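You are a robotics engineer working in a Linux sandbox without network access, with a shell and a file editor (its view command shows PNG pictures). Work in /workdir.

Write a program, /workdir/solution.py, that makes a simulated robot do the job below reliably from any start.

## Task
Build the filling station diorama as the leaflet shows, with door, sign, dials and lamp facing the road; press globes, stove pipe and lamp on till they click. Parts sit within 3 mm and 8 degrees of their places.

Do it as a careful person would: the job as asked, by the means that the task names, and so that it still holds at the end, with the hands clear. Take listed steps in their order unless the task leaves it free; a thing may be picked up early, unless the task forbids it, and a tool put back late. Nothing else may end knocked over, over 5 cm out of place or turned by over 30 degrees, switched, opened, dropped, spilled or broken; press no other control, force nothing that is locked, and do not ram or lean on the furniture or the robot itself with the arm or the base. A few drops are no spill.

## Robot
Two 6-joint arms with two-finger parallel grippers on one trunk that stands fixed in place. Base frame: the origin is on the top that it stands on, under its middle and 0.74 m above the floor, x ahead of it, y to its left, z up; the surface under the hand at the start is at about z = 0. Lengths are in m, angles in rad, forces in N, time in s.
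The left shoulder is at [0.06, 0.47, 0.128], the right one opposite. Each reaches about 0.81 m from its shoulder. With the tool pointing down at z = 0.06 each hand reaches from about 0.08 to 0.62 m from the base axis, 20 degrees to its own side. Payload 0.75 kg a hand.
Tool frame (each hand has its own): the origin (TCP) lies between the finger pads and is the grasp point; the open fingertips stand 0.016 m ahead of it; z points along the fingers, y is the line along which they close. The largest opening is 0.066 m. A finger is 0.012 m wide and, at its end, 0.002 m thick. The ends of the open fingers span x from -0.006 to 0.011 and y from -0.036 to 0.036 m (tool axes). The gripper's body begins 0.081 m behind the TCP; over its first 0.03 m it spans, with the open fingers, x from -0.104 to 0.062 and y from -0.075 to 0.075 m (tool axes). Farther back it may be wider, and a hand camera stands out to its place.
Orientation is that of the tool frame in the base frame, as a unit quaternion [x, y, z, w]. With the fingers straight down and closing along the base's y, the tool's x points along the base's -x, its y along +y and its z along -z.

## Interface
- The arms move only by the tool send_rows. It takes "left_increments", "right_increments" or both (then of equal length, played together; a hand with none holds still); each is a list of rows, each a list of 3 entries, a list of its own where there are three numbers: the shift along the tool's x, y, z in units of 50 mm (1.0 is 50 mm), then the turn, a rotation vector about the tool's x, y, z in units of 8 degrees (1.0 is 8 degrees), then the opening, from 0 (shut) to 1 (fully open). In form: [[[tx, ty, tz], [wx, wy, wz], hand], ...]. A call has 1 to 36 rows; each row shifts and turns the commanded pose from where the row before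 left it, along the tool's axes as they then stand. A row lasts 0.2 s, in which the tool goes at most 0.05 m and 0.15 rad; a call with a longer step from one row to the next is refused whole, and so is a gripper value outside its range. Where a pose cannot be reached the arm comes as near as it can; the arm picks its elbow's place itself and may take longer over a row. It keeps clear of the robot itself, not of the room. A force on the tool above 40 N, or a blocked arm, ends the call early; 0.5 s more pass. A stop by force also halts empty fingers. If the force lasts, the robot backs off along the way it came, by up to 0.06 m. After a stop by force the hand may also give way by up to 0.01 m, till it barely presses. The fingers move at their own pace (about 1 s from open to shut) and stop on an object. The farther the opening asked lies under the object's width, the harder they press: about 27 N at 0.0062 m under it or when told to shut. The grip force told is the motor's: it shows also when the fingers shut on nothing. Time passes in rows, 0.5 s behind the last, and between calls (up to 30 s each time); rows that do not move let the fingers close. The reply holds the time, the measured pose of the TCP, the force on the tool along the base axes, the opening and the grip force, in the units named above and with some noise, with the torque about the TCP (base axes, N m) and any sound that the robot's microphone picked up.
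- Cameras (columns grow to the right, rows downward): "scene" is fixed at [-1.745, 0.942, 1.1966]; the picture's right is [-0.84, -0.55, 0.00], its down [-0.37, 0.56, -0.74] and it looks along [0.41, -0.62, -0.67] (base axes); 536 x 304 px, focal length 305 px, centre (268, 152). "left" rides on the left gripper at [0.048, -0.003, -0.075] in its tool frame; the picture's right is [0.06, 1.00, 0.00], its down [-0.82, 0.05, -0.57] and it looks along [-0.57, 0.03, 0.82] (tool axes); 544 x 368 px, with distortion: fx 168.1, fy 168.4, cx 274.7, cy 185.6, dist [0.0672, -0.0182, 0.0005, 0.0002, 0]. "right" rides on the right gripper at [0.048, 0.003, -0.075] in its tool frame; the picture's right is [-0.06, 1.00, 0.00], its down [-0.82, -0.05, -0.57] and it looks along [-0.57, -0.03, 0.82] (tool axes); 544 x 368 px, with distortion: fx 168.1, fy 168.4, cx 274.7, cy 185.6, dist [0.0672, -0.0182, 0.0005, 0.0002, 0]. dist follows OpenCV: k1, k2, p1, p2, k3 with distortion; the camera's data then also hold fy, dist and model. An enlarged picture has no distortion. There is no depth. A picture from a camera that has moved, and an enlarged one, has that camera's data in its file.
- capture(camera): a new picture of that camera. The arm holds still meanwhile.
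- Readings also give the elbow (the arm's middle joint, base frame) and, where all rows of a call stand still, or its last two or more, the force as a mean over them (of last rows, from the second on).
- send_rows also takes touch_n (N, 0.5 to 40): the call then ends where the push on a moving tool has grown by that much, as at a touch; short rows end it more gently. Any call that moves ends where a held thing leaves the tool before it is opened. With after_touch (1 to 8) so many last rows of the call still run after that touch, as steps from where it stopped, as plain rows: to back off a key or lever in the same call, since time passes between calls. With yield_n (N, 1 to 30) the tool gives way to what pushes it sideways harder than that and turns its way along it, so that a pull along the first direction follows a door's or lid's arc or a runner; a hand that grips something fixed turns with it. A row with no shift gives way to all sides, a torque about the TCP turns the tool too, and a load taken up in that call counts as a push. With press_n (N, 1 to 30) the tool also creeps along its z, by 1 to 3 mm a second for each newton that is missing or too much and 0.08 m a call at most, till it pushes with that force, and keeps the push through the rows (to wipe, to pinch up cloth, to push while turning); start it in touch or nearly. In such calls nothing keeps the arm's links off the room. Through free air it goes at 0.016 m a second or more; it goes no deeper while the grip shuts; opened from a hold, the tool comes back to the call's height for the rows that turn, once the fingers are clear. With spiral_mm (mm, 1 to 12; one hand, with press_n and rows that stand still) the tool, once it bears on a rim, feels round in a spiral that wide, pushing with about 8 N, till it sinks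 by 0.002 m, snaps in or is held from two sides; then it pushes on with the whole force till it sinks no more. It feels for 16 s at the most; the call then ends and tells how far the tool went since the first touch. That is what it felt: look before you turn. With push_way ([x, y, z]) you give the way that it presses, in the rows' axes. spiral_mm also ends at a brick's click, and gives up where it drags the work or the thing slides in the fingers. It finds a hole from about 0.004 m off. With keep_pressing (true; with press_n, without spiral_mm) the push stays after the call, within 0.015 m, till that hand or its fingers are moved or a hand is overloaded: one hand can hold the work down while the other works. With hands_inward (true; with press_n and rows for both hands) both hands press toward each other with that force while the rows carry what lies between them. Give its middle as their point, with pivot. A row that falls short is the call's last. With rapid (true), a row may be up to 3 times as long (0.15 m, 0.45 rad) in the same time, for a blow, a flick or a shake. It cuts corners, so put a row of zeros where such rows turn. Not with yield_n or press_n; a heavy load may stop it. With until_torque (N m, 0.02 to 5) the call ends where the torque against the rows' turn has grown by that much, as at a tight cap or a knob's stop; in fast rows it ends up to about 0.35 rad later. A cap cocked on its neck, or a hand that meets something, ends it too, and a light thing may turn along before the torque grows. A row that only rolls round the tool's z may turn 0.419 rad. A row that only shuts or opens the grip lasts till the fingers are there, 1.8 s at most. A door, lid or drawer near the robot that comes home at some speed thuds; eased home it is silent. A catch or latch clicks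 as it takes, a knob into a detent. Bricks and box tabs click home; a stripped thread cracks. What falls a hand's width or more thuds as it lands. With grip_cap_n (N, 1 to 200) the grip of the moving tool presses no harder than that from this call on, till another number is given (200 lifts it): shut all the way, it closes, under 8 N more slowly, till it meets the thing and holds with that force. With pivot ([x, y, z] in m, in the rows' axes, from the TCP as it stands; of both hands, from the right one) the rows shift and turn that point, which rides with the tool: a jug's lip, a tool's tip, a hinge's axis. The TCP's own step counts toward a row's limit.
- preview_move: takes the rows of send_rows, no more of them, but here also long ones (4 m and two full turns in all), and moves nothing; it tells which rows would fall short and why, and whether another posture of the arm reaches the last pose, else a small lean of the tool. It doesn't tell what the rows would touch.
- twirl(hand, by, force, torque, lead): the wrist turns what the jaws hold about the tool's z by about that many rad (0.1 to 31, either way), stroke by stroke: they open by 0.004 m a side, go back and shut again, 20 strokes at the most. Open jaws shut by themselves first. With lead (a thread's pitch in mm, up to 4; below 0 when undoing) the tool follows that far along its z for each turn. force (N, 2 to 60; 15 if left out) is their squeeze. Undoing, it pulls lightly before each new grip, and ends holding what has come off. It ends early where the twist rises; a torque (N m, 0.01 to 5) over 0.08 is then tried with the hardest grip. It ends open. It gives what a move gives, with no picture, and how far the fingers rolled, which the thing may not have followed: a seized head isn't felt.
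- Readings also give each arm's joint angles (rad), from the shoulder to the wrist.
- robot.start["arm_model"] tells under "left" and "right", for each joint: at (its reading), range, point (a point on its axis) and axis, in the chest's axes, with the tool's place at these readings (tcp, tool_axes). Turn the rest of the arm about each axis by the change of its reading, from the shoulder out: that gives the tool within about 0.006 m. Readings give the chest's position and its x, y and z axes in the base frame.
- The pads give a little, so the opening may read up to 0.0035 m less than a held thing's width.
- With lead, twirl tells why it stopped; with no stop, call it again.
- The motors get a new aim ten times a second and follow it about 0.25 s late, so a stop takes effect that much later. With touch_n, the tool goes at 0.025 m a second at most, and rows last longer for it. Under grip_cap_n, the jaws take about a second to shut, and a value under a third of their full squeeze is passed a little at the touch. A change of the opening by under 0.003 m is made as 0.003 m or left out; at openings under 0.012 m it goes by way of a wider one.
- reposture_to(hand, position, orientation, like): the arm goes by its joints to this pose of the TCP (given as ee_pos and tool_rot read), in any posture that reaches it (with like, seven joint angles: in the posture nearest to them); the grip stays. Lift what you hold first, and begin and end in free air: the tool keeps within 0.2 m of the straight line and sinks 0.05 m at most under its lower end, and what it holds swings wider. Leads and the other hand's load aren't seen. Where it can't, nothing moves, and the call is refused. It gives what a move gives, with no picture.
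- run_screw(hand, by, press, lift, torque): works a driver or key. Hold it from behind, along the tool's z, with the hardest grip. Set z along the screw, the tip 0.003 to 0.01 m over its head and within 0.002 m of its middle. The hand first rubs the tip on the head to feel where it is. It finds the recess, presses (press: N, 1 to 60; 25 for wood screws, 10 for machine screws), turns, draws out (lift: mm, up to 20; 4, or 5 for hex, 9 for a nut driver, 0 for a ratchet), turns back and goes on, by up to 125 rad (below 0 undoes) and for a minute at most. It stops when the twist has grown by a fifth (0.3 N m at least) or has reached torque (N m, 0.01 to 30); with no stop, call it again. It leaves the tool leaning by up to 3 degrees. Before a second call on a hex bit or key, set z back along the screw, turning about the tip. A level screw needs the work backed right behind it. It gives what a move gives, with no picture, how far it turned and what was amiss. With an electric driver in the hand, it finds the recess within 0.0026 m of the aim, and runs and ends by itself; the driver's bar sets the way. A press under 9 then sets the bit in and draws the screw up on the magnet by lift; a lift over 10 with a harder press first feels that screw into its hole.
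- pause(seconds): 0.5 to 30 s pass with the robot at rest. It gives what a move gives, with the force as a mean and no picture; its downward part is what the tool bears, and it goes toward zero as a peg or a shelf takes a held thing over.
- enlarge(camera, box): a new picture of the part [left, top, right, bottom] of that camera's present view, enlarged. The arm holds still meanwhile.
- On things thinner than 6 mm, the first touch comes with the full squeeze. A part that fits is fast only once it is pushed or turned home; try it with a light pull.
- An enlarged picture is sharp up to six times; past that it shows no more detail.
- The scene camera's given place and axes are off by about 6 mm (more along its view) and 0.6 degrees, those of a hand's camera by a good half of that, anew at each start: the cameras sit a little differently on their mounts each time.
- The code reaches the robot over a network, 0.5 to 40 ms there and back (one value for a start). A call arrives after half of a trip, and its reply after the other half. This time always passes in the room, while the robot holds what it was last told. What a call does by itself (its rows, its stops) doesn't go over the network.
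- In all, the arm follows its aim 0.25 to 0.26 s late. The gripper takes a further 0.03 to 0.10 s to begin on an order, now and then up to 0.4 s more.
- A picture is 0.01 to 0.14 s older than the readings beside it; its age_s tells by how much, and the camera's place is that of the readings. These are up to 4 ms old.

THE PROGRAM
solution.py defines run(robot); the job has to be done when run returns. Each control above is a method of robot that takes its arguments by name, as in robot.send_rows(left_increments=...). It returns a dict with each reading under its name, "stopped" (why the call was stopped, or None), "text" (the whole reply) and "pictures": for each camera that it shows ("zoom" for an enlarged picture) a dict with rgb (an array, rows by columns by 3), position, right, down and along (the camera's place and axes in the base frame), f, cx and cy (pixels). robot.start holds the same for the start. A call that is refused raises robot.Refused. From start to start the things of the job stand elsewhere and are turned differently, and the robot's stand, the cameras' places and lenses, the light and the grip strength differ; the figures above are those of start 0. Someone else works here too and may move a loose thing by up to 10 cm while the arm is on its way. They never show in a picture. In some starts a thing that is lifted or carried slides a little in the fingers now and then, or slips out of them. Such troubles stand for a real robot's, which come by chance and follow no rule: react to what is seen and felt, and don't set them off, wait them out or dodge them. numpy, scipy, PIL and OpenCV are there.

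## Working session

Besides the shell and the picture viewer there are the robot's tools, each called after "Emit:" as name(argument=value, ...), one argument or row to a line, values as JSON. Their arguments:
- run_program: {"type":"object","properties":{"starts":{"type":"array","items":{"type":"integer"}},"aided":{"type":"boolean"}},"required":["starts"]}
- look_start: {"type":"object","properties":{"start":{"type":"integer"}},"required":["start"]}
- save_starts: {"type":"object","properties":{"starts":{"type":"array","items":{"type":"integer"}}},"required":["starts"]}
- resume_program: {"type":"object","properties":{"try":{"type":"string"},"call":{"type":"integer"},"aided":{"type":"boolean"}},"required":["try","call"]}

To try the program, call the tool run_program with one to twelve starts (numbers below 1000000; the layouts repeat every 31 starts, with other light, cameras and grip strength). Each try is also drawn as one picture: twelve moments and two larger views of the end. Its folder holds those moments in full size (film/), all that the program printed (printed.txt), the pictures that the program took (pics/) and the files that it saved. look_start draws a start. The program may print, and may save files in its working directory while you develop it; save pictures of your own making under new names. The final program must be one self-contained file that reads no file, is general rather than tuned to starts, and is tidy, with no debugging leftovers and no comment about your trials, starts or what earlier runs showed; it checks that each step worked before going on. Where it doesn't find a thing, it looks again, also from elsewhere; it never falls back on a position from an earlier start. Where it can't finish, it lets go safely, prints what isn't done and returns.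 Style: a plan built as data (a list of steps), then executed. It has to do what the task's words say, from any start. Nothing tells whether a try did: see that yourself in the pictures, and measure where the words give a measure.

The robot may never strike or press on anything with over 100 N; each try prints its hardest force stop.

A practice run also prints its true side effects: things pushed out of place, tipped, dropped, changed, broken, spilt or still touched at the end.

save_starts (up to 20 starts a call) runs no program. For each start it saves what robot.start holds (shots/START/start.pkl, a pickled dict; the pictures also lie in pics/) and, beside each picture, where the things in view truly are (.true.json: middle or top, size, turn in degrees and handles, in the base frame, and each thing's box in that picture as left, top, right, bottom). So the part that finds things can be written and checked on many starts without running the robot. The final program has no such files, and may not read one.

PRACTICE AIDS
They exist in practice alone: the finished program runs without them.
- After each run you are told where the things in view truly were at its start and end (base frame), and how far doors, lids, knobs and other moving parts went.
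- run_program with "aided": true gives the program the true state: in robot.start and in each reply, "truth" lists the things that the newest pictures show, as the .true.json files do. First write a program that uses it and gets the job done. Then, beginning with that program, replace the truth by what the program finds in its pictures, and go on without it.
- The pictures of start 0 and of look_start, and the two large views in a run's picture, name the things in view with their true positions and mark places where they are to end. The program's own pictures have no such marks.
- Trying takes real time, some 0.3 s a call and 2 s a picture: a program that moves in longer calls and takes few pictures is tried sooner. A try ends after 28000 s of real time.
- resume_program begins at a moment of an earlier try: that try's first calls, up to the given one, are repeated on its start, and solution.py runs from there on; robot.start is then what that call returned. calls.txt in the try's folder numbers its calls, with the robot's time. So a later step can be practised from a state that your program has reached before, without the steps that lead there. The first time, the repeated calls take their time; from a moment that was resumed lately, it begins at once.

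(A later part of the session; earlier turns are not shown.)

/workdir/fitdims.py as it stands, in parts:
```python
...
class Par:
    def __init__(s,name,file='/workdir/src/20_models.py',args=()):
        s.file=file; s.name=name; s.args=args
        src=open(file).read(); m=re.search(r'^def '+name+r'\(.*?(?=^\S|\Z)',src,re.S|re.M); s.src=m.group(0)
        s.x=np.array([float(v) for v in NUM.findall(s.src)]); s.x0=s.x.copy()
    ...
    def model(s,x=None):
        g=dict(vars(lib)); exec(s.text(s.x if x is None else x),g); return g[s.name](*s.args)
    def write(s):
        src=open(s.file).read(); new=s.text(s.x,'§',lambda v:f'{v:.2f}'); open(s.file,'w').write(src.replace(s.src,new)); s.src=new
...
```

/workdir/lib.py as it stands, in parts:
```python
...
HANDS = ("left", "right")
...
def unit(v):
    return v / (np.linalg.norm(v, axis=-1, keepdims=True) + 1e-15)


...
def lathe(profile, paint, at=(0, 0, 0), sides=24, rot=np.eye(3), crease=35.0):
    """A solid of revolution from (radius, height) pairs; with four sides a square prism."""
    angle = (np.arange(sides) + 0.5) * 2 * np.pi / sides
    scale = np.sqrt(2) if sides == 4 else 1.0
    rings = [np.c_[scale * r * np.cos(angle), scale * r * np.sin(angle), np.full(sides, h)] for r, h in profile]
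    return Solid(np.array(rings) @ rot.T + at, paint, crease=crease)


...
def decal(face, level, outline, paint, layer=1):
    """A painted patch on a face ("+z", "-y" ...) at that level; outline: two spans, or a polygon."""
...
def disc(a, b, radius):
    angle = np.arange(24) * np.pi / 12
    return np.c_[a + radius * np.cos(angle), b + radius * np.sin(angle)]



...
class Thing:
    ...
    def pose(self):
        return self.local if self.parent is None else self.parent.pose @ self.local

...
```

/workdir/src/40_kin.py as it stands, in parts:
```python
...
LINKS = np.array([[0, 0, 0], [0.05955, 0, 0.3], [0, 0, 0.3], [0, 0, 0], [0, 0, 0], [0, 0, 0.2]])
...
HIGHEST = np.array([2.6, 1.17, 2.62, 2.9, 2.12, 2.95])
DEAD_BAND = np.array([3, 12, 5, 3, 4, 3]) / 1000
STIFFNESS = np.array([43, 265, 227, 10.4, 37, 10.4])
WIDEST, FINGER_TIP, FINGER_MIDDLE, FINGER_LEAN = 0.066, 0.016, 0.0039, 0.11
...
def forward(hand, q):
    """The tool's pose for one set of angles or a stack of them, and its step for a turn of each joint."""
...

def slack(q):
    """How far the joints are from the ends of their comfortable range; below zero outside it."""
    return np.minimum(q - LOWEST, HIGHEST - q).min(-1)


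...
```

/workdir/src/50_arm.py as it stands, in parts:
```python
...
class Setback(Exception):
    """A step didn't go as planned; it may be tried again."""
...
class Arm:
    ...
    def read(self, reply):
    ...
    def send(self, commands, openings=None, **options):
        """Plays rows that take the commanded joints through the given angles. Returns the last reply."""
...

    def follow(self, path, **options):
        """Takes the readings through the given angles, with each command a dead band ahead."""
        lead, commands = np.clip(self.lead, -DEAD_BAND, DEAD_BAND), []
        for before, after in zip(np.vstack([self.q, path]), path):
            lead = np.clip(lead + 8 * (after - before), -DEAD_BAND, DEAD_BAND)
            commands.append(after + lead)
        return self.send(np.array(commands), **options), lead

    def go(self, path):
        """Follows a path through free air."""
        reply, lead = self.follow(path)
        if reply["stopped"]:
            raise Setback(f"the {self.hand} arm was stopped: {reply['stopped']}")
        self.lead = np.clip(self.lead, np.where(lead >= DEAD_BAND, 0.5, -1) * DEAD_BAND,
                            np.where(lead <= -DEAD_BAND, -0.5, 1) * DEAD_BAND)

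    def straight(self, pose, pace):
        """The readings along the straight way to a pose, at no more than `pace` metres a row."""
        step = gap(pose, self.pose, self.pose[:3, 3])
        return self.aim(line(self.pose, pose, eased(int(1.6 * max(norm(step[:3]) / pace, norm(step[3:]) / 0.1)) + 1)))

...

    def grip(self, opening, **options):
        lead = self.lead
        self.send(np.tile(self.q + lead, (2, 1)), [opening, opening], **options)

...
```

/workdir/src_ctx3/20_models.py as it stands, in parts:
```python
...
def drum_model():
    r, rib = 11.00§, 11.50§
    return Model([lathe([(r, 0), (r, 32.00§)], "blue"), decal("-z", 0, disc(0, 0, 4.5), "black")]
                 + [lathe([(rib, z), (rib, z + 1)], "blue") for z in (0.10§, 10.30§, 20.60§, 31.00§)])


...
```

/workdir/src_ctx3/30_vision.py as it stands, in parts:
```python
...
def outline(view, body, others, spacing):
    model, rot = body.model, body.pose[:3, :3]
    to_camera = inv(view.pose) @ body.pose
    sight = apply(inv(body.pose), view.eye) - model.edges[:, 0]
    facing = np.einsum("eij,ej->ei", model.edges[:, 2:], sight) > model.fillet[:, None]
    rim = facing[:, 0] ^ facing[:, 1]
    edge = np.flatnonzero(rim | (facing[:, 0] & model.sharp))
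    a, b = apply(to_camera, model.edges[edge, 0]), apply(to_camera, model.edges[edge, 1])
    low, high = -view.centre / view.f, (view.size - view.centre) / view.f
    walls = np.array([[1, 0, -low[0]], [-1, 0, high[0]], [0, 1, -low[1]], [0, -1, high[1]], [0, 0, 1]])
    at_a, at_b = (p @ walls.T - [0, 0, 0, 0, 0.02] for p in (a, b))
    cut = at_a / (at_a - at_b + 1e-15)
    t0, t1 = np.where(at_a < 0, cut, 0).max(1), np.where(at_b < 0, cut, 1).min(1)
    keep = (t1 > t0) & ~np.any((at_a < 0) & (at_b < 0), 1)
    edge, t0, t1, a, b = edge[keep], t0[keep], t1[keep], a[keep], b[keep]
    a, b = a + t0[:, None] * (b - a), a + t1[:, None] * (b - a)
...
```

```bash
cd /workdir && cat src/65_grasp.py src/70_handle.py src/75_insert.py
```

```text
# ---------------------------------------------------------------- choosing grasps and regrasps

JAW_MARGIN = 4.5 * MM
REGRASP_COST = 9.0


class Grasps:
    """All grasps of a kind of part, as tool poses in its frame: [grasp, way round the part]."""

    def __init__(self, kind):
        points, rows = np.concatenate([skin(kind.model, 900)[0], kind.model.points]), []
        for (axis, point, dislike, slide), side, angle in product(kind.holds, (1, -1), np.arange(0, 360, 6) * DEG):
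            way = spin(axis * angle) @ (X if axis is Z else -Z)
            rot = np.c_[np.cross(side * axis, way), side * axis, way]
            for depth in (6 * MM, 9 * MM, 12 * MM):
                contact = np.array([FINGER_MIDDLE, 0, depth])
                pose = frame(rot, np.array(point) * MM - rot @ contact)
                local = apply(inv(pose), points)
                back = FINGER_TIP - local[:, 2]
                low, high = finger_span(back)
                half = np.abs(local[:, 1])
                swept = (back > -MM) & (local[:, 0] > low) & (local[:, 0] < high) & (half < WIDEST / 2)
                at_pads = swept & (back < FINGER_TIP - depth + 4 * MM)
                width = 2 * half[at_pads].max(initial=0)
                bulge = np.max((half - FINGER_LEAN * back)[swept], initial=0) - width / 2
                opening = 2 * (half[swept].max(initial=0) + JAW_MARGIN)
                if bulge < 0.8 * MM and opening < WIDEST and clearance([Body(HOUSING, pose)], points).min() > 4 * MM:
                    rows.append((pose, contact, width, opening, dislike + depth / (10 * MM), slide * MM))
        poses, self.contacts, self.widths, self.openings, self.dislikes, self.slides = map(np.array, zip(*rows))
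        self.poses = kind.ways_round @ poses[:, None]


grasps_of = lru_cache(None)(Grasps)


def grasp_costs(arm, kind, pose, relief, rise, seated=False):
    """How awkward each grasp of a part at that pose is for an arm that has to rise from there."""
    grasps = grasps_of(kind)
    tools = pose @ grasps.poses
    costs = np.full(tools.shape[:2], np.inf)
    tilt, cant = np.arccos(np.clip(-tools[..., 2, 2], -1, 1)), np.abs(tools[..., 2, 1])
    number, way = np.nonzero((tilt < 73 * DEG) & (cant < 0.4))
    tools = tools[number, way]
    raised = shift(z=rise) @ tools
    tools[:, 2, 3] += seated * grasps.slides[number]
    spare = np.minimum(arm.reaches(tools), arm.reaches(np.array([raised, tools @ shift(z=-0.04)])).min(0) + 0.05)
    number, way, tools, spare = (x[spare > 0] for x in (number, way, tools, spare))
    room = np.minimum(*((relief.room(apply(tools, hull(w[number]))) - HULL_NEEDS).min(1)
                        for w in (grasps.openings, grasps.widths)))
    jac = forward(arm.hand, joints(arm.hand, tools))[1]
    give = np.linalg.norm((jac[:, :3] / STIFFNESS) @ jac[:, 2, :, None], axis=(1, 2))
    cost = (grasps.dislikes[number] + (tilt[number, way] / (40 * DEG)) ** 2 + 30 * cant[number, way] ** 2
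            + 0.06 / (spare + 0.03) + 4 * MM / (np.maximum(room, 0) + MM) + give / (1.5 * MM))
    costs[number, way] = np.where(room >= 0, cost, np.inf)
    return costs


def free_spots(room, relief, radius):
    """Level places with room round them: before the base and on either side of it."""
    places = lattice(TABLE_AREA + [[0.06, 0.1], [-0.06, -0.1]], 0.01)
    disc = lattice([[-1, -1], [1.01, 1.01]], 0.1)
    disc = disc[np.linalg.norm(disc, axis=1) <= 1]
    ground = relief.under(places)
    level = np.ptp(relief.under(places[:, None] + (radius + 4 * MM) * disc), axis=1) < 0.5 * MM
    free = relief.under(places[:, None] + (radius + 0.035) * disc).max(1) < ground + 12 * MM
    spots = np.c_[places, ground][level & free & (ground < 0.012)]
    wished = apply(room.base.pose, np.array([[0, -0.14, 0], [-0.21, -0.05, 0], [0.21, -0.05, 0]]))
    cost = np.linalg.norm(spots[:, None, :2] - wished[:, :2], axis=2) + 0.04 * (spots[:, 2:] < 4 * MM)
    return spots[np.unique(cost.argmin(0))] if len(spots) else spots


def way_stations(room, kind, relief):
    """Poses in which a part may be set down to be gripped anew, and how much each is disliked."""
    model, flat, poses, dislikes = kind.model, Relief([]), [], []
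    spots = [] if kind.racked else free_spots(room, relief, model.radius)
    for number, rest in enumerate(kind.rests):
        lying = settle(model, frame(rest, 0.3 * X - rest @ model.middle), flat)
        lying = shift(*-apply(lying, model.middle)[:2]) @ lying
        turns = 1 if kind.turns == 0 and abs(rest[2, 2]) > 0.9 else 12
        for spot, k in product(spots, range(turns)):
            poses.append(shift(*spot) @ turn(Z, 2 * np.pi * k / turns) @ lying)
            dislikes.append((number > 0) * (3.0 if kind.turns == 0 else 0.5) + 20 * max(model.high[2] * rest[2, 2] - 0.06, 0))
    return poses, np.array(dislikes)


@dataclass
class Move:
    """One carry: the grasp's number, the tool in the part's frame, and the pose in which the part ends."""
    arm: Arm
    number: int
    grasp: np.ndarray
    goal: np.ndarray
    final: bool
    cost: float


def plan_move(room, part, held=None):
    """The first carry on the best way to a part's seat; with `held`, the best end of that carry."""
    kind, relief, arms = part.kind, room.relief([part]), list(room.arms.values())
    grasps = grasps_of(kind)

    def costs_at(pose, rise=0.03, seated=False):
        return np.array([grasp_costs(arm, kind, pose, relief, rise, seated) for arm in arms])

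    if held:
        first = np.full((len(arms), *grasps.poses.shape[:2]), np.inf)
        first[arms.index(held.arm), held.number] = np.linalg.norm(grasps.poses[held.number] - held.grasp, axis=(1, 2))
    else:
        first = costs_at(part.pose) + part.mishaps
    goals, there, beyond = [part.seat], costs_at(part.seat, part.step.depth * MM + 0.015, True)[None], np.zeros(1)
    if np.min(first.min(-1) + there[0].min(-1)) > REGRASP_COST + 6:
        stations, dislikes = way_stations(room, kind, relief)
        goals += stations
        there = np.array([there[0]] + [costs_at(pose) for pose in stations])
        best, beyond = there.min(-1), np.r_[0, np.full(len(stations), np.inf)]
        for _ in range(3):
            onward = (best + beyond[:, None, None]).min(0)
            beyond[1:] = (best[1:] + onward).min((1, 2)) + REGRASP_COST + dislikes
    total = first.min(-1) + there.min(-1) + beyond[:, None, None]
    goal, hand, number = np.unravel_index(total.argmin(), total.shape)
    if total.min() == np.inf:
        raise Setback(f"no way to grip and carry the {part.name}")
    grasp, release = (grasps.poses[number, costs.argmin()] for costs in (first[hand, number], there[goal, hand, number]))
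    return Move(arms[hand], number, grasp, goals[goal] @ release @ inv(grasp), goal == 0, total.min())


# ---------------------------------------------------------------- taking a part and putting it down

def corners(model, pose, margin):
    return apply(pose, np.array(list(product(*zip(model.low - margin, model.high + margin)))))


def area_round(point, reach):
    return point[:2] + np.array([[-reach], [reach]])


def confirm(room, arm, part):
    """Looks closely at a part. Tells whether it lies as believed; if not, notes how it does."""
    view = room.look(arm, corners(part.model, part.pose, 0.022))
    finds = seek(room, part, [view], area_round(part.middle, 0.02), 1)
    if not finds or finds[0].merit < 0.4:
        part.found = False
        raise Setback(f"the {part.name} is not where it was")
    before = apply(part.pose, part.model.points)
    same = min(np.linalg.norm(apply(finds[0].pose @ way, part.model.points) - before, axis=1).max()
               for way in part.kind.ways_round) < 8 * MM
    if same:
        part.loosen(spread([MM, MM, 0], [0.5, 0.5, 1.5]))
    else:
        lay(room, part, finds[0].pose)
    if part.rack:
        part.rack.pose = finds[0].pose
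    room.observe(view, part)
    return same


def pick(room, part):
    """Takes a loose part and lifts it. Returns the carry that the grasp was chosen for."""
    for _ in range(3):
        move = plan_move(room, part)
        arm, grasps = move.arm, grasps_of(part.kind)
        arm.asked = grasps.openings[move.number]
        room.travel(arm, part.pose @ move.grasp @ shift(z=-0.06))
        if confirm(room, arm, part):
            break
    else:
        raise Setback(f"it is not clear how the {part.name} lies")
    arm.glide(part.pose @ move.grasp @ shift(z=-0.02))
    room.observe(room.snap(arm, corners(part.model, part.pose, 0.012)), part)
    tool = part.pose @ move.grasp
    arm.close_in(tool @ shift(z=-0.016), 1.2 * MM)
    arm.glide(tool, 0.008)
    arm.close_in(tool, MM, tries=2)
    lying = part.pose
    arm.grip(0.0)
    if not -4.5 * MM < arm.opening - grasps.widths[move.number] < 2.5 * MM:
        raise Setback(f"the fingers did not close on the {part.name} as they should")
    contact = grasps.contacts[move.number]
    off = gap(inv(arm.pose) @ lying, inv(move.grasp), contact) * [1, 0, 1, part.kind.ball, 1, part.kind.ball]
    part.put(arm, arm.pose @ nudge(off, contact) @ inv(move.grasp), in_hand_doubt(part, contact, 1.0))
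    arm.held = part
    arm.glide(shift(z=0.025) @ arm.pose, 0.008)
    check_hold(room, part, contact)
    return move


def in_hand_doubt(part, contact, scale):
    """How far a part may have moved in the fingers."""
    lever = carry(apply(part.local, part.centre) - contact) if part.parent else np.eye(6)
    turns = [4, 4, 4] if part.kind.ball else [1.5, 2.0, 0.7]
    return scale ** 2 * lever @ spread([0.6 * MM, 0.3 * MM, 0.6 * MM], turns) @ lever.T


def check_hold(room, part, contact):
    arm = part.parent
    found = room.observe(room.snap(arm, corners(part.model, part.pose, 0.008)), part)
    if not found.support:
        raise Setback(f"the {part.name} does not show in the fingers")


def release(room, part, move, host):
    arm = move.arm
    arm.bear(np.zeros(3), part.middle)
    pose = part.pose
    arm.grip(grasps_of(part.kind).openings[move.number])
    arm.held = None
    part.put(host, pose, spread(0.7 * MM, 1.5))
    arm.glide(arm.pose @ shift(z=-0.035), 0.012)


def set_down(room, part, move):
    arm = move.arm
    room.travel(arm, shift(z=0.025) @ move.goal @ inv(part.local))
    view = room.look(arm)
    check_hold(room, part, None)
    arm.close_in(shift(z=4 * MM) @ move.goal @ inv(part.local), MM)
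    arm.follow(arm.straight(shift(z=-1.5 * MM) @ move.goal @ inv(part.local), 0.002))
    release(room, part, move, room.board)
    lay(room, part, settle(part.model, part.pose, Relief([room.board, room.base])))


# ---------------------------------------------------------------- putting a part in its place

class Insertion:
    """A held part on its way down onto its seat."""

    def __init__(self, room, part, move):
        self.room, self.part, self.arm, self.move = room, part, move.arm, move
        self.depth = part.step.depth * MM
        self.way_round = inv(part.seat) @ move.goal
        self.contact = grasps_of(part.kind).contacts[move.number]

    def tool(self, height, aside=np.zeros(3)):
        """The tool's pose with the part at a height over its seat, and off it by (x, y, turn)."""
        return (self.part.seat @ shift(aside[0], aside[1], height) @ turn(Z, aside[2]) @ self.way_round
                @ inv(self.part.local))

    @property
    def offset(self):
        """The part's step from its seat, in the seat's axes."""
        return gap(inv(self.part.seat) @ self.part.pose, self.way_round, np.zeros(3))

    def watch(self, cameras):
        part, room = self.part, self.room
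        place = part.seat @ shift(z=self.depth / 2)
        points = np.concatenate([corners(part.model, part.pose, 0.01), corners(part.model, place, 0.015)])
        for arm in cameras:
            view = room.look(arm, points)
            if part.host is not room.base:
                room.observe(view, part.host)
            room.observe(view, part)

    def line_up(self):
        arm, room = self.arm, self.room
        room.travel(arm, self.tool(self.depth + 0.025))
        self.part.loosen(in_hand_doubt(self.part, self.contact, 0.7))
        room.look(arm)
        self.watch([arm])
        arm.glide(self.tool(self.depth + 6 * MM), 0.008)
        self.watch([room.other(arm), arm])

    def peck(self, aside):
        """Lowers the part a little way. Tells whether it went in."""
        arm = self.arm
        arm.close_in(self.tool(self.depth + 2.5 * MM, aside), 0.6 * MM, self.part.pose[:3, 3], 4)
        arm.follow(arm.straight(self.tool(self.depth - 4.5 * MM, aside), 0.003))
        return self.offset[2] < self.depth - 2 * MM

    def enter(self):
        rng = np.random.default_rng(0)
        for attempt in range(12):
            if self.peck(rng.normal(size=3) * min(attempt, 6) * [0.12 * MM, 0.12 * MM, 0.08 * DEG]):
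                return
            if attempt % 4 == 3:
                self.watch([self.room.other(self.arm), self.arm])
        raise Setback(f"the {self.part.name} does not go in")

    def slide_home(self):
        arm, slide = self.arm, grasps_of(self.part.kind).slides[self.move.number]
        for _ in range(4):
            before = self.offset
            arm.follow(arm.straight(self.tool(slide - 3 * MM, before[[0, 1, 5]]), 0.008))
            if self.offset[2] < slide + 0.8 * MM:
                break

    def press(self):
        for force in (5, 10, 15, 20, 25, 30):
            reply = self.arm.bear(-force * self.part.seat[:3, 2], self.part.pose[:3, 3])
            if "click" in reply["text"]:
                return
        raise Setback(f"the {self.part.name} did not click")


def insert(room, part, move):
    job = Insertion(room, part, move)
    job.line_up()
    job.enter()
    job.slide_home()
    if part.step.clicks:
        job.press()
    release(room, part, move, part.host)
    part.put(part.host, part.seat @ job.way_round, spread(0.7 * MM, 2.0))
    view = room.look(move.arm, corners(part.model, part.pose, 0.02))
    room.observe(view, part)
    part.placed = True
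```

```bash
cd /workdir && cat debug.py x2.py fake.py
```

```text
import pickle as _pickle, time as _time, os as _os, sys as _sys, io as _io
np.set_printoptions(precision=2,suppress=True,linewidth=200)
U6=np.r_[[1000]*3,[180/np.pi]*3]
_print=print; _out=open('dbg.txt','a')
def print(*a,**k): _print(*a,**k,file=_out,flush=True)
class Recorder:
    def __init__(s,robot,n=0):
        s.r,s.start,s.Refused,s.n=robot,robot.start,robot.Refused,n; s.f=open('log.pkl','wb'); s.spent={}; s.last=robot.start
        s.note('start',dict(robot.start))
    def note(s,*a): _pickle.dump((s.n,)+a,s.f); s.f.flush()
    def __getattr__(s,name):
        if name.startswith('__'): raise AttributeError(name)
        def call(**kw):
            t=_time.time(); s.n+=1
            reply=getattr(s.r,name)(**kw); e=s.spent.setdefault(name,[0,0]); e[0]+=1; e[1]+=_time.time()-t
            s.note('call',name,kw,dict(reply)); s.last={**s.last,**reply}
            if reply.get('stopped'): print('   STOPPED',s.n,name,reply['stopped'])
            return reply
        return call
def _wrap(cls,name):
    def deco(f):
        old=getattr(cls,name); setattr(cls,name,lambda *a,**k:f(old,*a,**k)); return f
    return deco
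def _name(room,t): return 'base' if t is room.base else 'board' if t is room.board else getattr(t,'name','?')
VERBOSE=[1]
@_wrap(Room,'observe')
def _(old,room,view,thing,*a,**k):
    f=old(room,view,thing,*a,**k); about=view.arm.pose[:3,3] if thing in(room.base,room.board) else thing.middle
    if not hasattr(view,'n'): view.n=room.robot.n
    if VERBOSE[0]: print('    obs',view.n,view.arm.hand[0],'f%d'%view.f,_name(room,thing),'sup %.2f n %d'%(f.support,f.count),'step',(gap(f.move,np.eye(4),about)*U6).round(1))
    room.robot.note('view',view.n,view.arm.hand,view.pose,view.arm.pose,view.arm.opening,view.gain,{'board':room.board.pose,'base':room.base.pose,**{p.name:p.pose for p in room.parts if p.found}},_name(room,thing),f.support)
    return f
def _t(room): return '%d t%.0f'%(room.robot.n,room.robot.last['time'])
def _desc(T): return 'tilt %2.0f az %4.0f cam %s'%(np.degrees(np.arccos(-T[2,2])),np.degrees(np.arctan2(T[1,2],T[0,2])),'up' if T[2,0]>0 else 'lo')
def _wrapf(name):
    def deco(f):
        old=globals()[name]; globals()[name]=lambda *a,**k:f(old,*a,**k); return f
    return deco
@_wrapf('plan_move')
def _(old,room,part,*a,**k):
    m=old(room,part,*a,**k); g=grasps_of(part.kind)
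    print('  plan',_t(room),part.name,m.arm.hand,'%.1f'%m.cost,_desc(part.pose@m.grasp),'>',_desc(m.goal@m.grasp),'final' if m.final else 'station',(apply(m.grasp,g.contacts[m.number])*1e3).round(),'w%.0f d%.0f'%(g.widths[m.number]*1e3,g.contacts[m.number][2]*1e3)); return m
@_wrapf('seek')
def _(old,room,part,views,*a,**k):
    F=old(room,part,views,*a,**k)
    print('  seek',room.robot.n,part.name,' | '.join(f'{(apply(f.pose,part.centre)*1e3).round()} up{f.pose[2,2]:.1f} e{f.edges:.2f} c{f.colour:.2f}' for f in F)); return F
@_wrap(Arm,'grip')
def _(old,arm,w,**k):
    p=arm.pose; r=old(arm,w,**k); print('  grip',_t(arm.room),'%.1f -> %.1f'%(w*1e3,arm.opening*1e3),'F',arm.room.robot.last[arm.hand+'_grasp_force'],'moved',(gap(inv(p)@arm.pose,np.eye(4),np.zeros(3))*U6).round(1)); return r
@_wrap(Arm,'bear')
def _(old,arm,f,*a,**k):
    p=arm.pose; r=old(arm,f,*a,**k); print('  bear',_t(arm.room),f.round(),'read',arm.force,'moved',(gap(arm.pose,p,p[:3,3])*U6).round(1),{k:v for k,v in r.items() if not k.startswith(('left','right','chest','text','pict','time','stopp'))}); return r
@_wrap(Arm,'follow')
def _(old,arm,path,**k):
    r=old(arm,path,**k)
    if VERBOSE[0] and len(path)<12:
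        e=arm.place_at(path[-1]); p=arm.place_at(arm.q); print('    mv',_t(arm.room),len(path),'off',(gap(p,e,e[:3,3])*U6).round(1),'F',arm.force)
    return r
for _n in ('peck','slide_home','line_up','watch'):
    def _f(old,job,*a,_n=_n,**k):
        r=old(job,*a,**k); jac,cov=job.room.belief.relative(job.part,job.part.host,job.part.pose[:3,3])
        print('  '+_n,_t(job.room),r,'offset',(job.offset*U6).round(1),'sd',(np.sqrt(np.diag(cov))*U6).round(2) if _n=='watch' else ''); return r
    _wrap(Insertion,_n)(_f)
def _things(room): return [room.board,room.base]+[t for a in room.arms.values() for t in (a.camera,a.jaws)]+room.parts
def save_state(room):
    T=_things(room); S=dict(cov=room.belief.cov,local=[t.local for t in T],
      parts=[(p.name,p.found,p.placed,T.index(p.parent) if p.parent in T else None,p.rack and p.rack.pose) for p in room.parts],
      arms=[{k:getattr(a,k) for k in('errors','mount','lead','parked','asked','q','lens')} for a in room.arms.values()])
    _os.makedirs('ck',exist_ok=True); _pickle.dump(S,open(f'ck/{room.robot.n}.pkl','wb'))
def load_state(robot,path):
    S=_pickle.load(open(path,'rb')); robot.start=dict(robot.start,pictures={h:a['lens'] for h,a in zip(HANDS,S['arms'])}); room=Room(robot)
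    for s in PLAN: room.parts.append(Part(room,s))
    T=_things(room); by={r[0]:r for r in S['parts']}
    for p in room.parts: _,p.found,p.placed,k,r=by[p.name]; p.parent=None if k is None else T[k]; p.rack=None if r is None else Body(p.kind.rack,r)
    for t,l in zip(T,S['local']): t.local=l
    room.base.parent=room.board; room.belief.cov=S['cov']
    for a,d in zip(room.arms.values(),S['arms']): a.__dict__.update(d); a.read(robot.start)
    room.bounds=[Body(keep_out_model(),room.board.pose)]+[Body(plinth_model(),shift(*p[:2])) for p in SHOULDER.values()]
    return room
SUB={0:['counter','left side wall'],1:['pump island','yellow pump','oil drum'],9:['left side wall','back wall','shop front'],30:['fence','roof','sign']}
def run(robot):
    import traceback
    robot=Recorder(robot); st=int(_os.getcwd().split('start')[-1])
    room=Room(robot); VERBOSE[0]=0
    for s in PLAN: room.parts.append(Part(room,s))
    views=set_out(room)
    for arm in room.arms.values(): views+=scan(room,arm)
    take_stock(room,views,room.parts); VERBOSE[0]=1
    for part in room.parts:
        if part.name not in SUB[st]: continue
        print('STEP',_t(room),part.name); save_state(room)
        try:
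            for k in range(3):
                move=pick(room,part)
                if move.final: insert(room,part,move); break
                set_down(room,part,move)
        except Exception: print(traceback.format_exc()); break
"fake.py START: smoke test of solution.py on a kinematic stand-in (no contacts)"
import runpy,shutil
from t20 import *
class Fake:
    class Refused(Exception): pass
    def __init__(s,st):
        w=world(st,np.random.default_rng(st)); s.w=w; s.t=0
        s.fixed=[Body(t.model,t.pose) for t in [w.table,w.board,w.base]+[p.rack for p in w.parts if p.rack]]
        s.parts=[Body(p.model,p.pose) for p in w.parts if p.found]
        S=pickle.load(open(f'/workdir/shots/{st}/start.pkl','rb')); s.lens=S['pictures']
        s.T={h:tp(S,h) for h in HANDS}; s.g={h:.066 for h in HANDS}; s.held={}
        s.cam={h:inv(s.T[h])@View(s.lens[h]).pose for h in HANDS}; s.off={h:np.random.default_rng(1).normal(size=6)*.01 for h in HANDS}
        s.start=dict(s.state(),pictures={h:s.render(h,[0,0,544,368]) for h in HANDS})
    def true(s,h): return forward(h,joints(h,s.T[h])+s.off[h])[0]
    def state(s):
        o=dict(stopped=None,text='click' if np.random.rand()<.4 else '',time=s.t,pictures={})
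        for h in HANDS: o.update({h+'_ee_pos':s.T[h][:3,3].tolist(),h+'_tool_rot':Rotation.from_matrix(s.T[h][:3,:3]).as_quat().tolist(),h+'_finger_gap':s.g[h],h+'_wrist_force':[0,0,0],h+'_torque':[0,0,0],h+'_grasp_force':0})
        return o
    def render(s,h,b):
        L=s.lens[h]; k=544/(b[2]-b[0]); C=s.T[h]@s.cam[h]
        p=dict(rgb=np.zeros((368,544,3),np.uint8),f=L['f']*k,cx=(L['cx']-b[0])*k,cy=(L['cy']-b[1])*k,position=C[:3,3],right=C[:3,0],down=C[:3,1],along=C[:3,2])
        v=View(p); v.pose=s.true(h)@s.cam[h]; px=np.stack(np.meshgrid(np.arange(.5,544,2),np.arange(.5,368,2)),-1).reshape(-1,2)
        d,pa,n,_=cast(s.fixed+s.parts+fingers(s.true(h),s.g[h]),v.eye,v.rays(px))
        im=PAINT_RGB[pa]*(.7+.3*np.clip(n@unit(np.array([.3,.2,1])),-.5,1))[:,None]
        p['rgb']=cv2.resize(im.reshape(184,272,3).astype(np.uint8),(544,368),interpolation=cv2.INTER_CUBIC); return p
    def capture(s,camera): return dict(stopped=None,text='',pictures={camera:s.render(camera,[0,0,544,368])})
    def enlarge(s,camera,box): return dict(stopped=None,text='',pictures={'zoom':s.render(camera,box)})
    def pause(s,seconds): return s.state()
    def send_rows(s,left_increments=None,right_increments=None,**k):
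        for h,rows in zip(HANDS,(left_increments,right_increments)):
            for t,w,g in rows or []:
                if norm(t)>1.0001 or norm(w)*8*DEG>.15: raise s.Refused(f'long step {norm(t)} {norm(w)}')
                s.T[h]=s.T[h]@frame(spin(np.array(w)*8*DEG),np.array(t)*.05); s.t+=.2; g*=.066; T=s.true(h)
                if h in s.held:
                    b,l,wd=s.held[h]; b.pose=T@l
                    if g>wd: del s.held[h]
                    else: g=wd
                elif g<s.g[h]:
                    for b in s.parts:
                        P=apply(inv(T)@b.pose,skin(b.model,900)[0]); P=P[(abs(P[:,0]-.004)<.006)&(abs(P[:,2]-.008)<.008)&(abs(P[:,1])<s.g[h]/2)]
                        if len(P)>2 and np.ptp(P[:,1])>g:
                            g=np.ptp(P[:,1]); s.held[h]=(b,shift(y=-(P[:,1].max()+P[:,1].min())/2)@inv(T)@b.pose,g); break
                s.g[h]=g
        s.t+=.5; return s.state()
if __name__=='__main__':
    st=int(sys.argv[1]); F=Fake(st); d=f'/workdir/runs/999_start{st}'; shutil.rmtree(d,ignore_errors=True); os.makedirs(d); os.chdir(d)
    runpy.run_path('/workdir/solution.py')['run'](F)
```

```bash
cd /workdir && cp -r src src_ctx4 && python - <<'EOF'
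import re
def sub(path, old, new, count=1):
    s=open(path).read(); assert old in s, (path, old); open(path,'w').write(s.replace(old,new,count))
sub('src/40_kin.py','DEAD_BAND = np.array([3, 12, 5, 3, 4, 3]) / 1000\n','')
sub('src/40_kin.py','def slack(q):','''def dead_band(q):
    """The middle and half the width of the range in which a command may lead a joint that stands still."""
    lever = forward(HANDS[0], q)[1][..., 2, :]
    upper = LINKS[1, 2] * np.sin(q[..., 1]) + LINKS[1, 0] * np.cos(q[..., 1])
    fore = LINKS[2, 2] * np.sin(q[..., 1] + q[..., 2])
    hand = -lever[..., 1] - upper - fore
    sag, half = 0.04 * lever, np.array([1.9, 3.7, 6.5, 2.6, 2.7, 1.8]) / 1000 + 0 * q
    sag[..., 1], sag[..., 2] = -0.0535 * (upper + 0.6 * fore + 0.15 * hand), -0.042 * (0.6 * fore + 0.3 * hand)
    half[..., 1] += 0.53 * np.abs(sag[..., 1])
    return sag, half


def slack(q):''')
s=open('src/50_arm.py').read()
a=s.index('    def follow(self'); b=s.index('    def straight(self')
s=s[:a]+'''    def follow(self, path, **options):
        """Takes the readings through the given angles, with each command a dead band ahead."""
        sag, half = dead_band(np.vstack([self.q, path]))
        strain, commands = np.clip((self.lead - sag[0]) / half[0], -1, 1), []
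        for k, move in enumerate(np.diff(np.vstack([self.q, path]), axis=0), 1):
            strain = np.clip(strain + 8 * move / half[k], -1, 1)
            commands.append(path[k - 1] + sag[k] + strain * half[k])
        reply = self.send(np.array(commands), **options)
        if reply["stopped"]:
            raise Setback(f"the {self.hand} arm was stopped: {reply['stopped']}")
        return strain

    def go(self, path):
        """Follows a path through free air. What the dead bands can't account for is taken as a steady pull."""
        strain = self.follow(path)
        sag, half = dead_band(self.q)
        self.lead = np.clip(self.lead, sag + np.where(strain >= 1, 0.5, -1) * half, sag + np.where(strain <= -1, -0.5, 1) * half)

'''+s[b:]
a=s.index('    def grip(self')
s=s[:a]+'''    def grip(self, opening):
        self.send(np.tile(self.q + self.lead, (2, 1)), [opening, opening])

    def bear(self, force, point, rows=3):
        """Leans on what the tool touches at a point, with a force beyond the joints' friction."""
        strain = self.jac.T @ np.r_[force, np.cross(point - self.pose[:3, 3], force)] / STIFFNESS
        sag, half = dead_band(self.q)
        lead = sag + strain + half * np.tanh(strain / half)
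        return self.send(self.q + self.lead + np.outer(np.arange(1, rows + 1) / rows, lead - self.lead))
'''
open('src/50_arm.py','w').write(s)

sub('src/30_vision.py','''    edge = np.flatnonzero(rim | (facing[:, 0] & model.sharp))
''','''    grazing = model.flat & (np.sum(model.edges[:, 2] * unit(sight), 1) < 0.17)
    edge = np.flatnonzero(rim | (facing[:, 0] & model.sharp & ~grazing))
''')
sub('src/20_models.py',''', decal("-z", 0, disc(0, 0, 4.5), "black")]
                 + [lathe([(rib''',''']
                 + [lathe([(rib''')
EOF
cat rv2.py; cat t20.py | head -40
```

```text
"rv2.py cols scale draw(0/1) run:calls run:calls ...   -> v/a.png"
from rv import *
ims=[];lab=[]
def model_of(name):
    if name=='board': return board_model()
    if name=='base': return base_model()
    return next((KINDS[s.kind].model for s in PLAN if s.name==name),None)
for a in sys.argv[4:]:
    run,calls=a.split(':'); run=run.replace('_','_start') if 'start' not in run else run
    for v in views(run,set(eval('['+calls+']'))).values():
        B=[Body(model_of(k),p) for k,p in v.things.items() if model_of(k)] if sys.argv[3]=='1' else []
        ims.append(draw(v,B,[TABLE],float(sys.argv[2]),6)); lab.append(f'{run[-8:]} {v.n} {v.side}')
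sheet(ims,lab,'v/a.png',int(sys.argv[1]),1)
"offline planner test on true layouts (lying parts: random yaw)"
from rp import *
def world(st,rng):
    r=Replay('011_start1'); room=Room(r); B=true_board(st)
    room.board.put(None,B,np.zeros((6,6))); room.base.put(room.board,B@shift(y=.01),np.zeros((6,6)))
    room.bounds=[Body(keep_out_model(),B)]+[Body(plinth_model(),shift(*p[:2])) for p in SHOULDER.values()]
    T=truth(st); G=Relief([room.board,room.base])
    for s in PLAN:
        p=Part(room,s); room.parts.append(p); t=[x for x in T if x['name']==TN[s.kind]]
        if not t: continue
        t=t[0]; T.remove(t); K=p.kind
        if t.get('tilt',0)<30: rot=spin(Z*t['yaw']*DEG)
        else: rot=spin(Z*rng.uniform(0,7))@K.rests[rng.integers(1,len(K.rests)-(s.kind in('globe','counter')))]
        pose=frame(rot,t['centre']-rot@K.model.middle)
        p.put(room.board,pose if K.racked else settle(K.model,pose,G),np.zeros((6,6))); p.found=True
        if K.racked: p.rack=Body(K.rack,pose)
    return room
def desc(T): return 'tilt %2.0f az %4.0f cam %s'%(np.degrees(np.arccos(-T[2,2])),np.degrees(np.arctan2(T[1,2],T[0,2])),'up' if T[2,0]>0 else 'lo')
if __name__=='__main__':
  for st in eval(sys.argv[1]):
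    room=world(st,np.random.default_rng(st)); out=[]
    for p in room.parts:
        if p.found:
          s=''; t=time.time()
          for k in range(4):
            try: m=plan_move(room,p)
            except Setback as e: s+=' FAIL'; break
            s+=f' {m.arm.hand[0]}{m.cost:.1f}'+(f' [{desc(p.pose@m.grasp)} > {desc(m.goal@m.grasp)} up{m.goal[2,2]:.0f}]' if len(sys.argv)>2 else '')
            p.put(room.board,m.goal,np.zeros((6,6)))
            if m.final: break
          if len(sys.argv)>2: print(p.name.ljust(20),s,'%.1fs'%(time.time()-t))
          out.append(p.name[:5]+s)
        p.put(p.host,p.seat,np.zeros((6,6))); p.placed=p.found=True
    if len(sys.argv)==2: print(st,'|'.join(o for o in out if 'FAIL' in o or o.count('.')>1 or float((re.findall(r'\d+\.\d',o) or [0])[0])>11))
```

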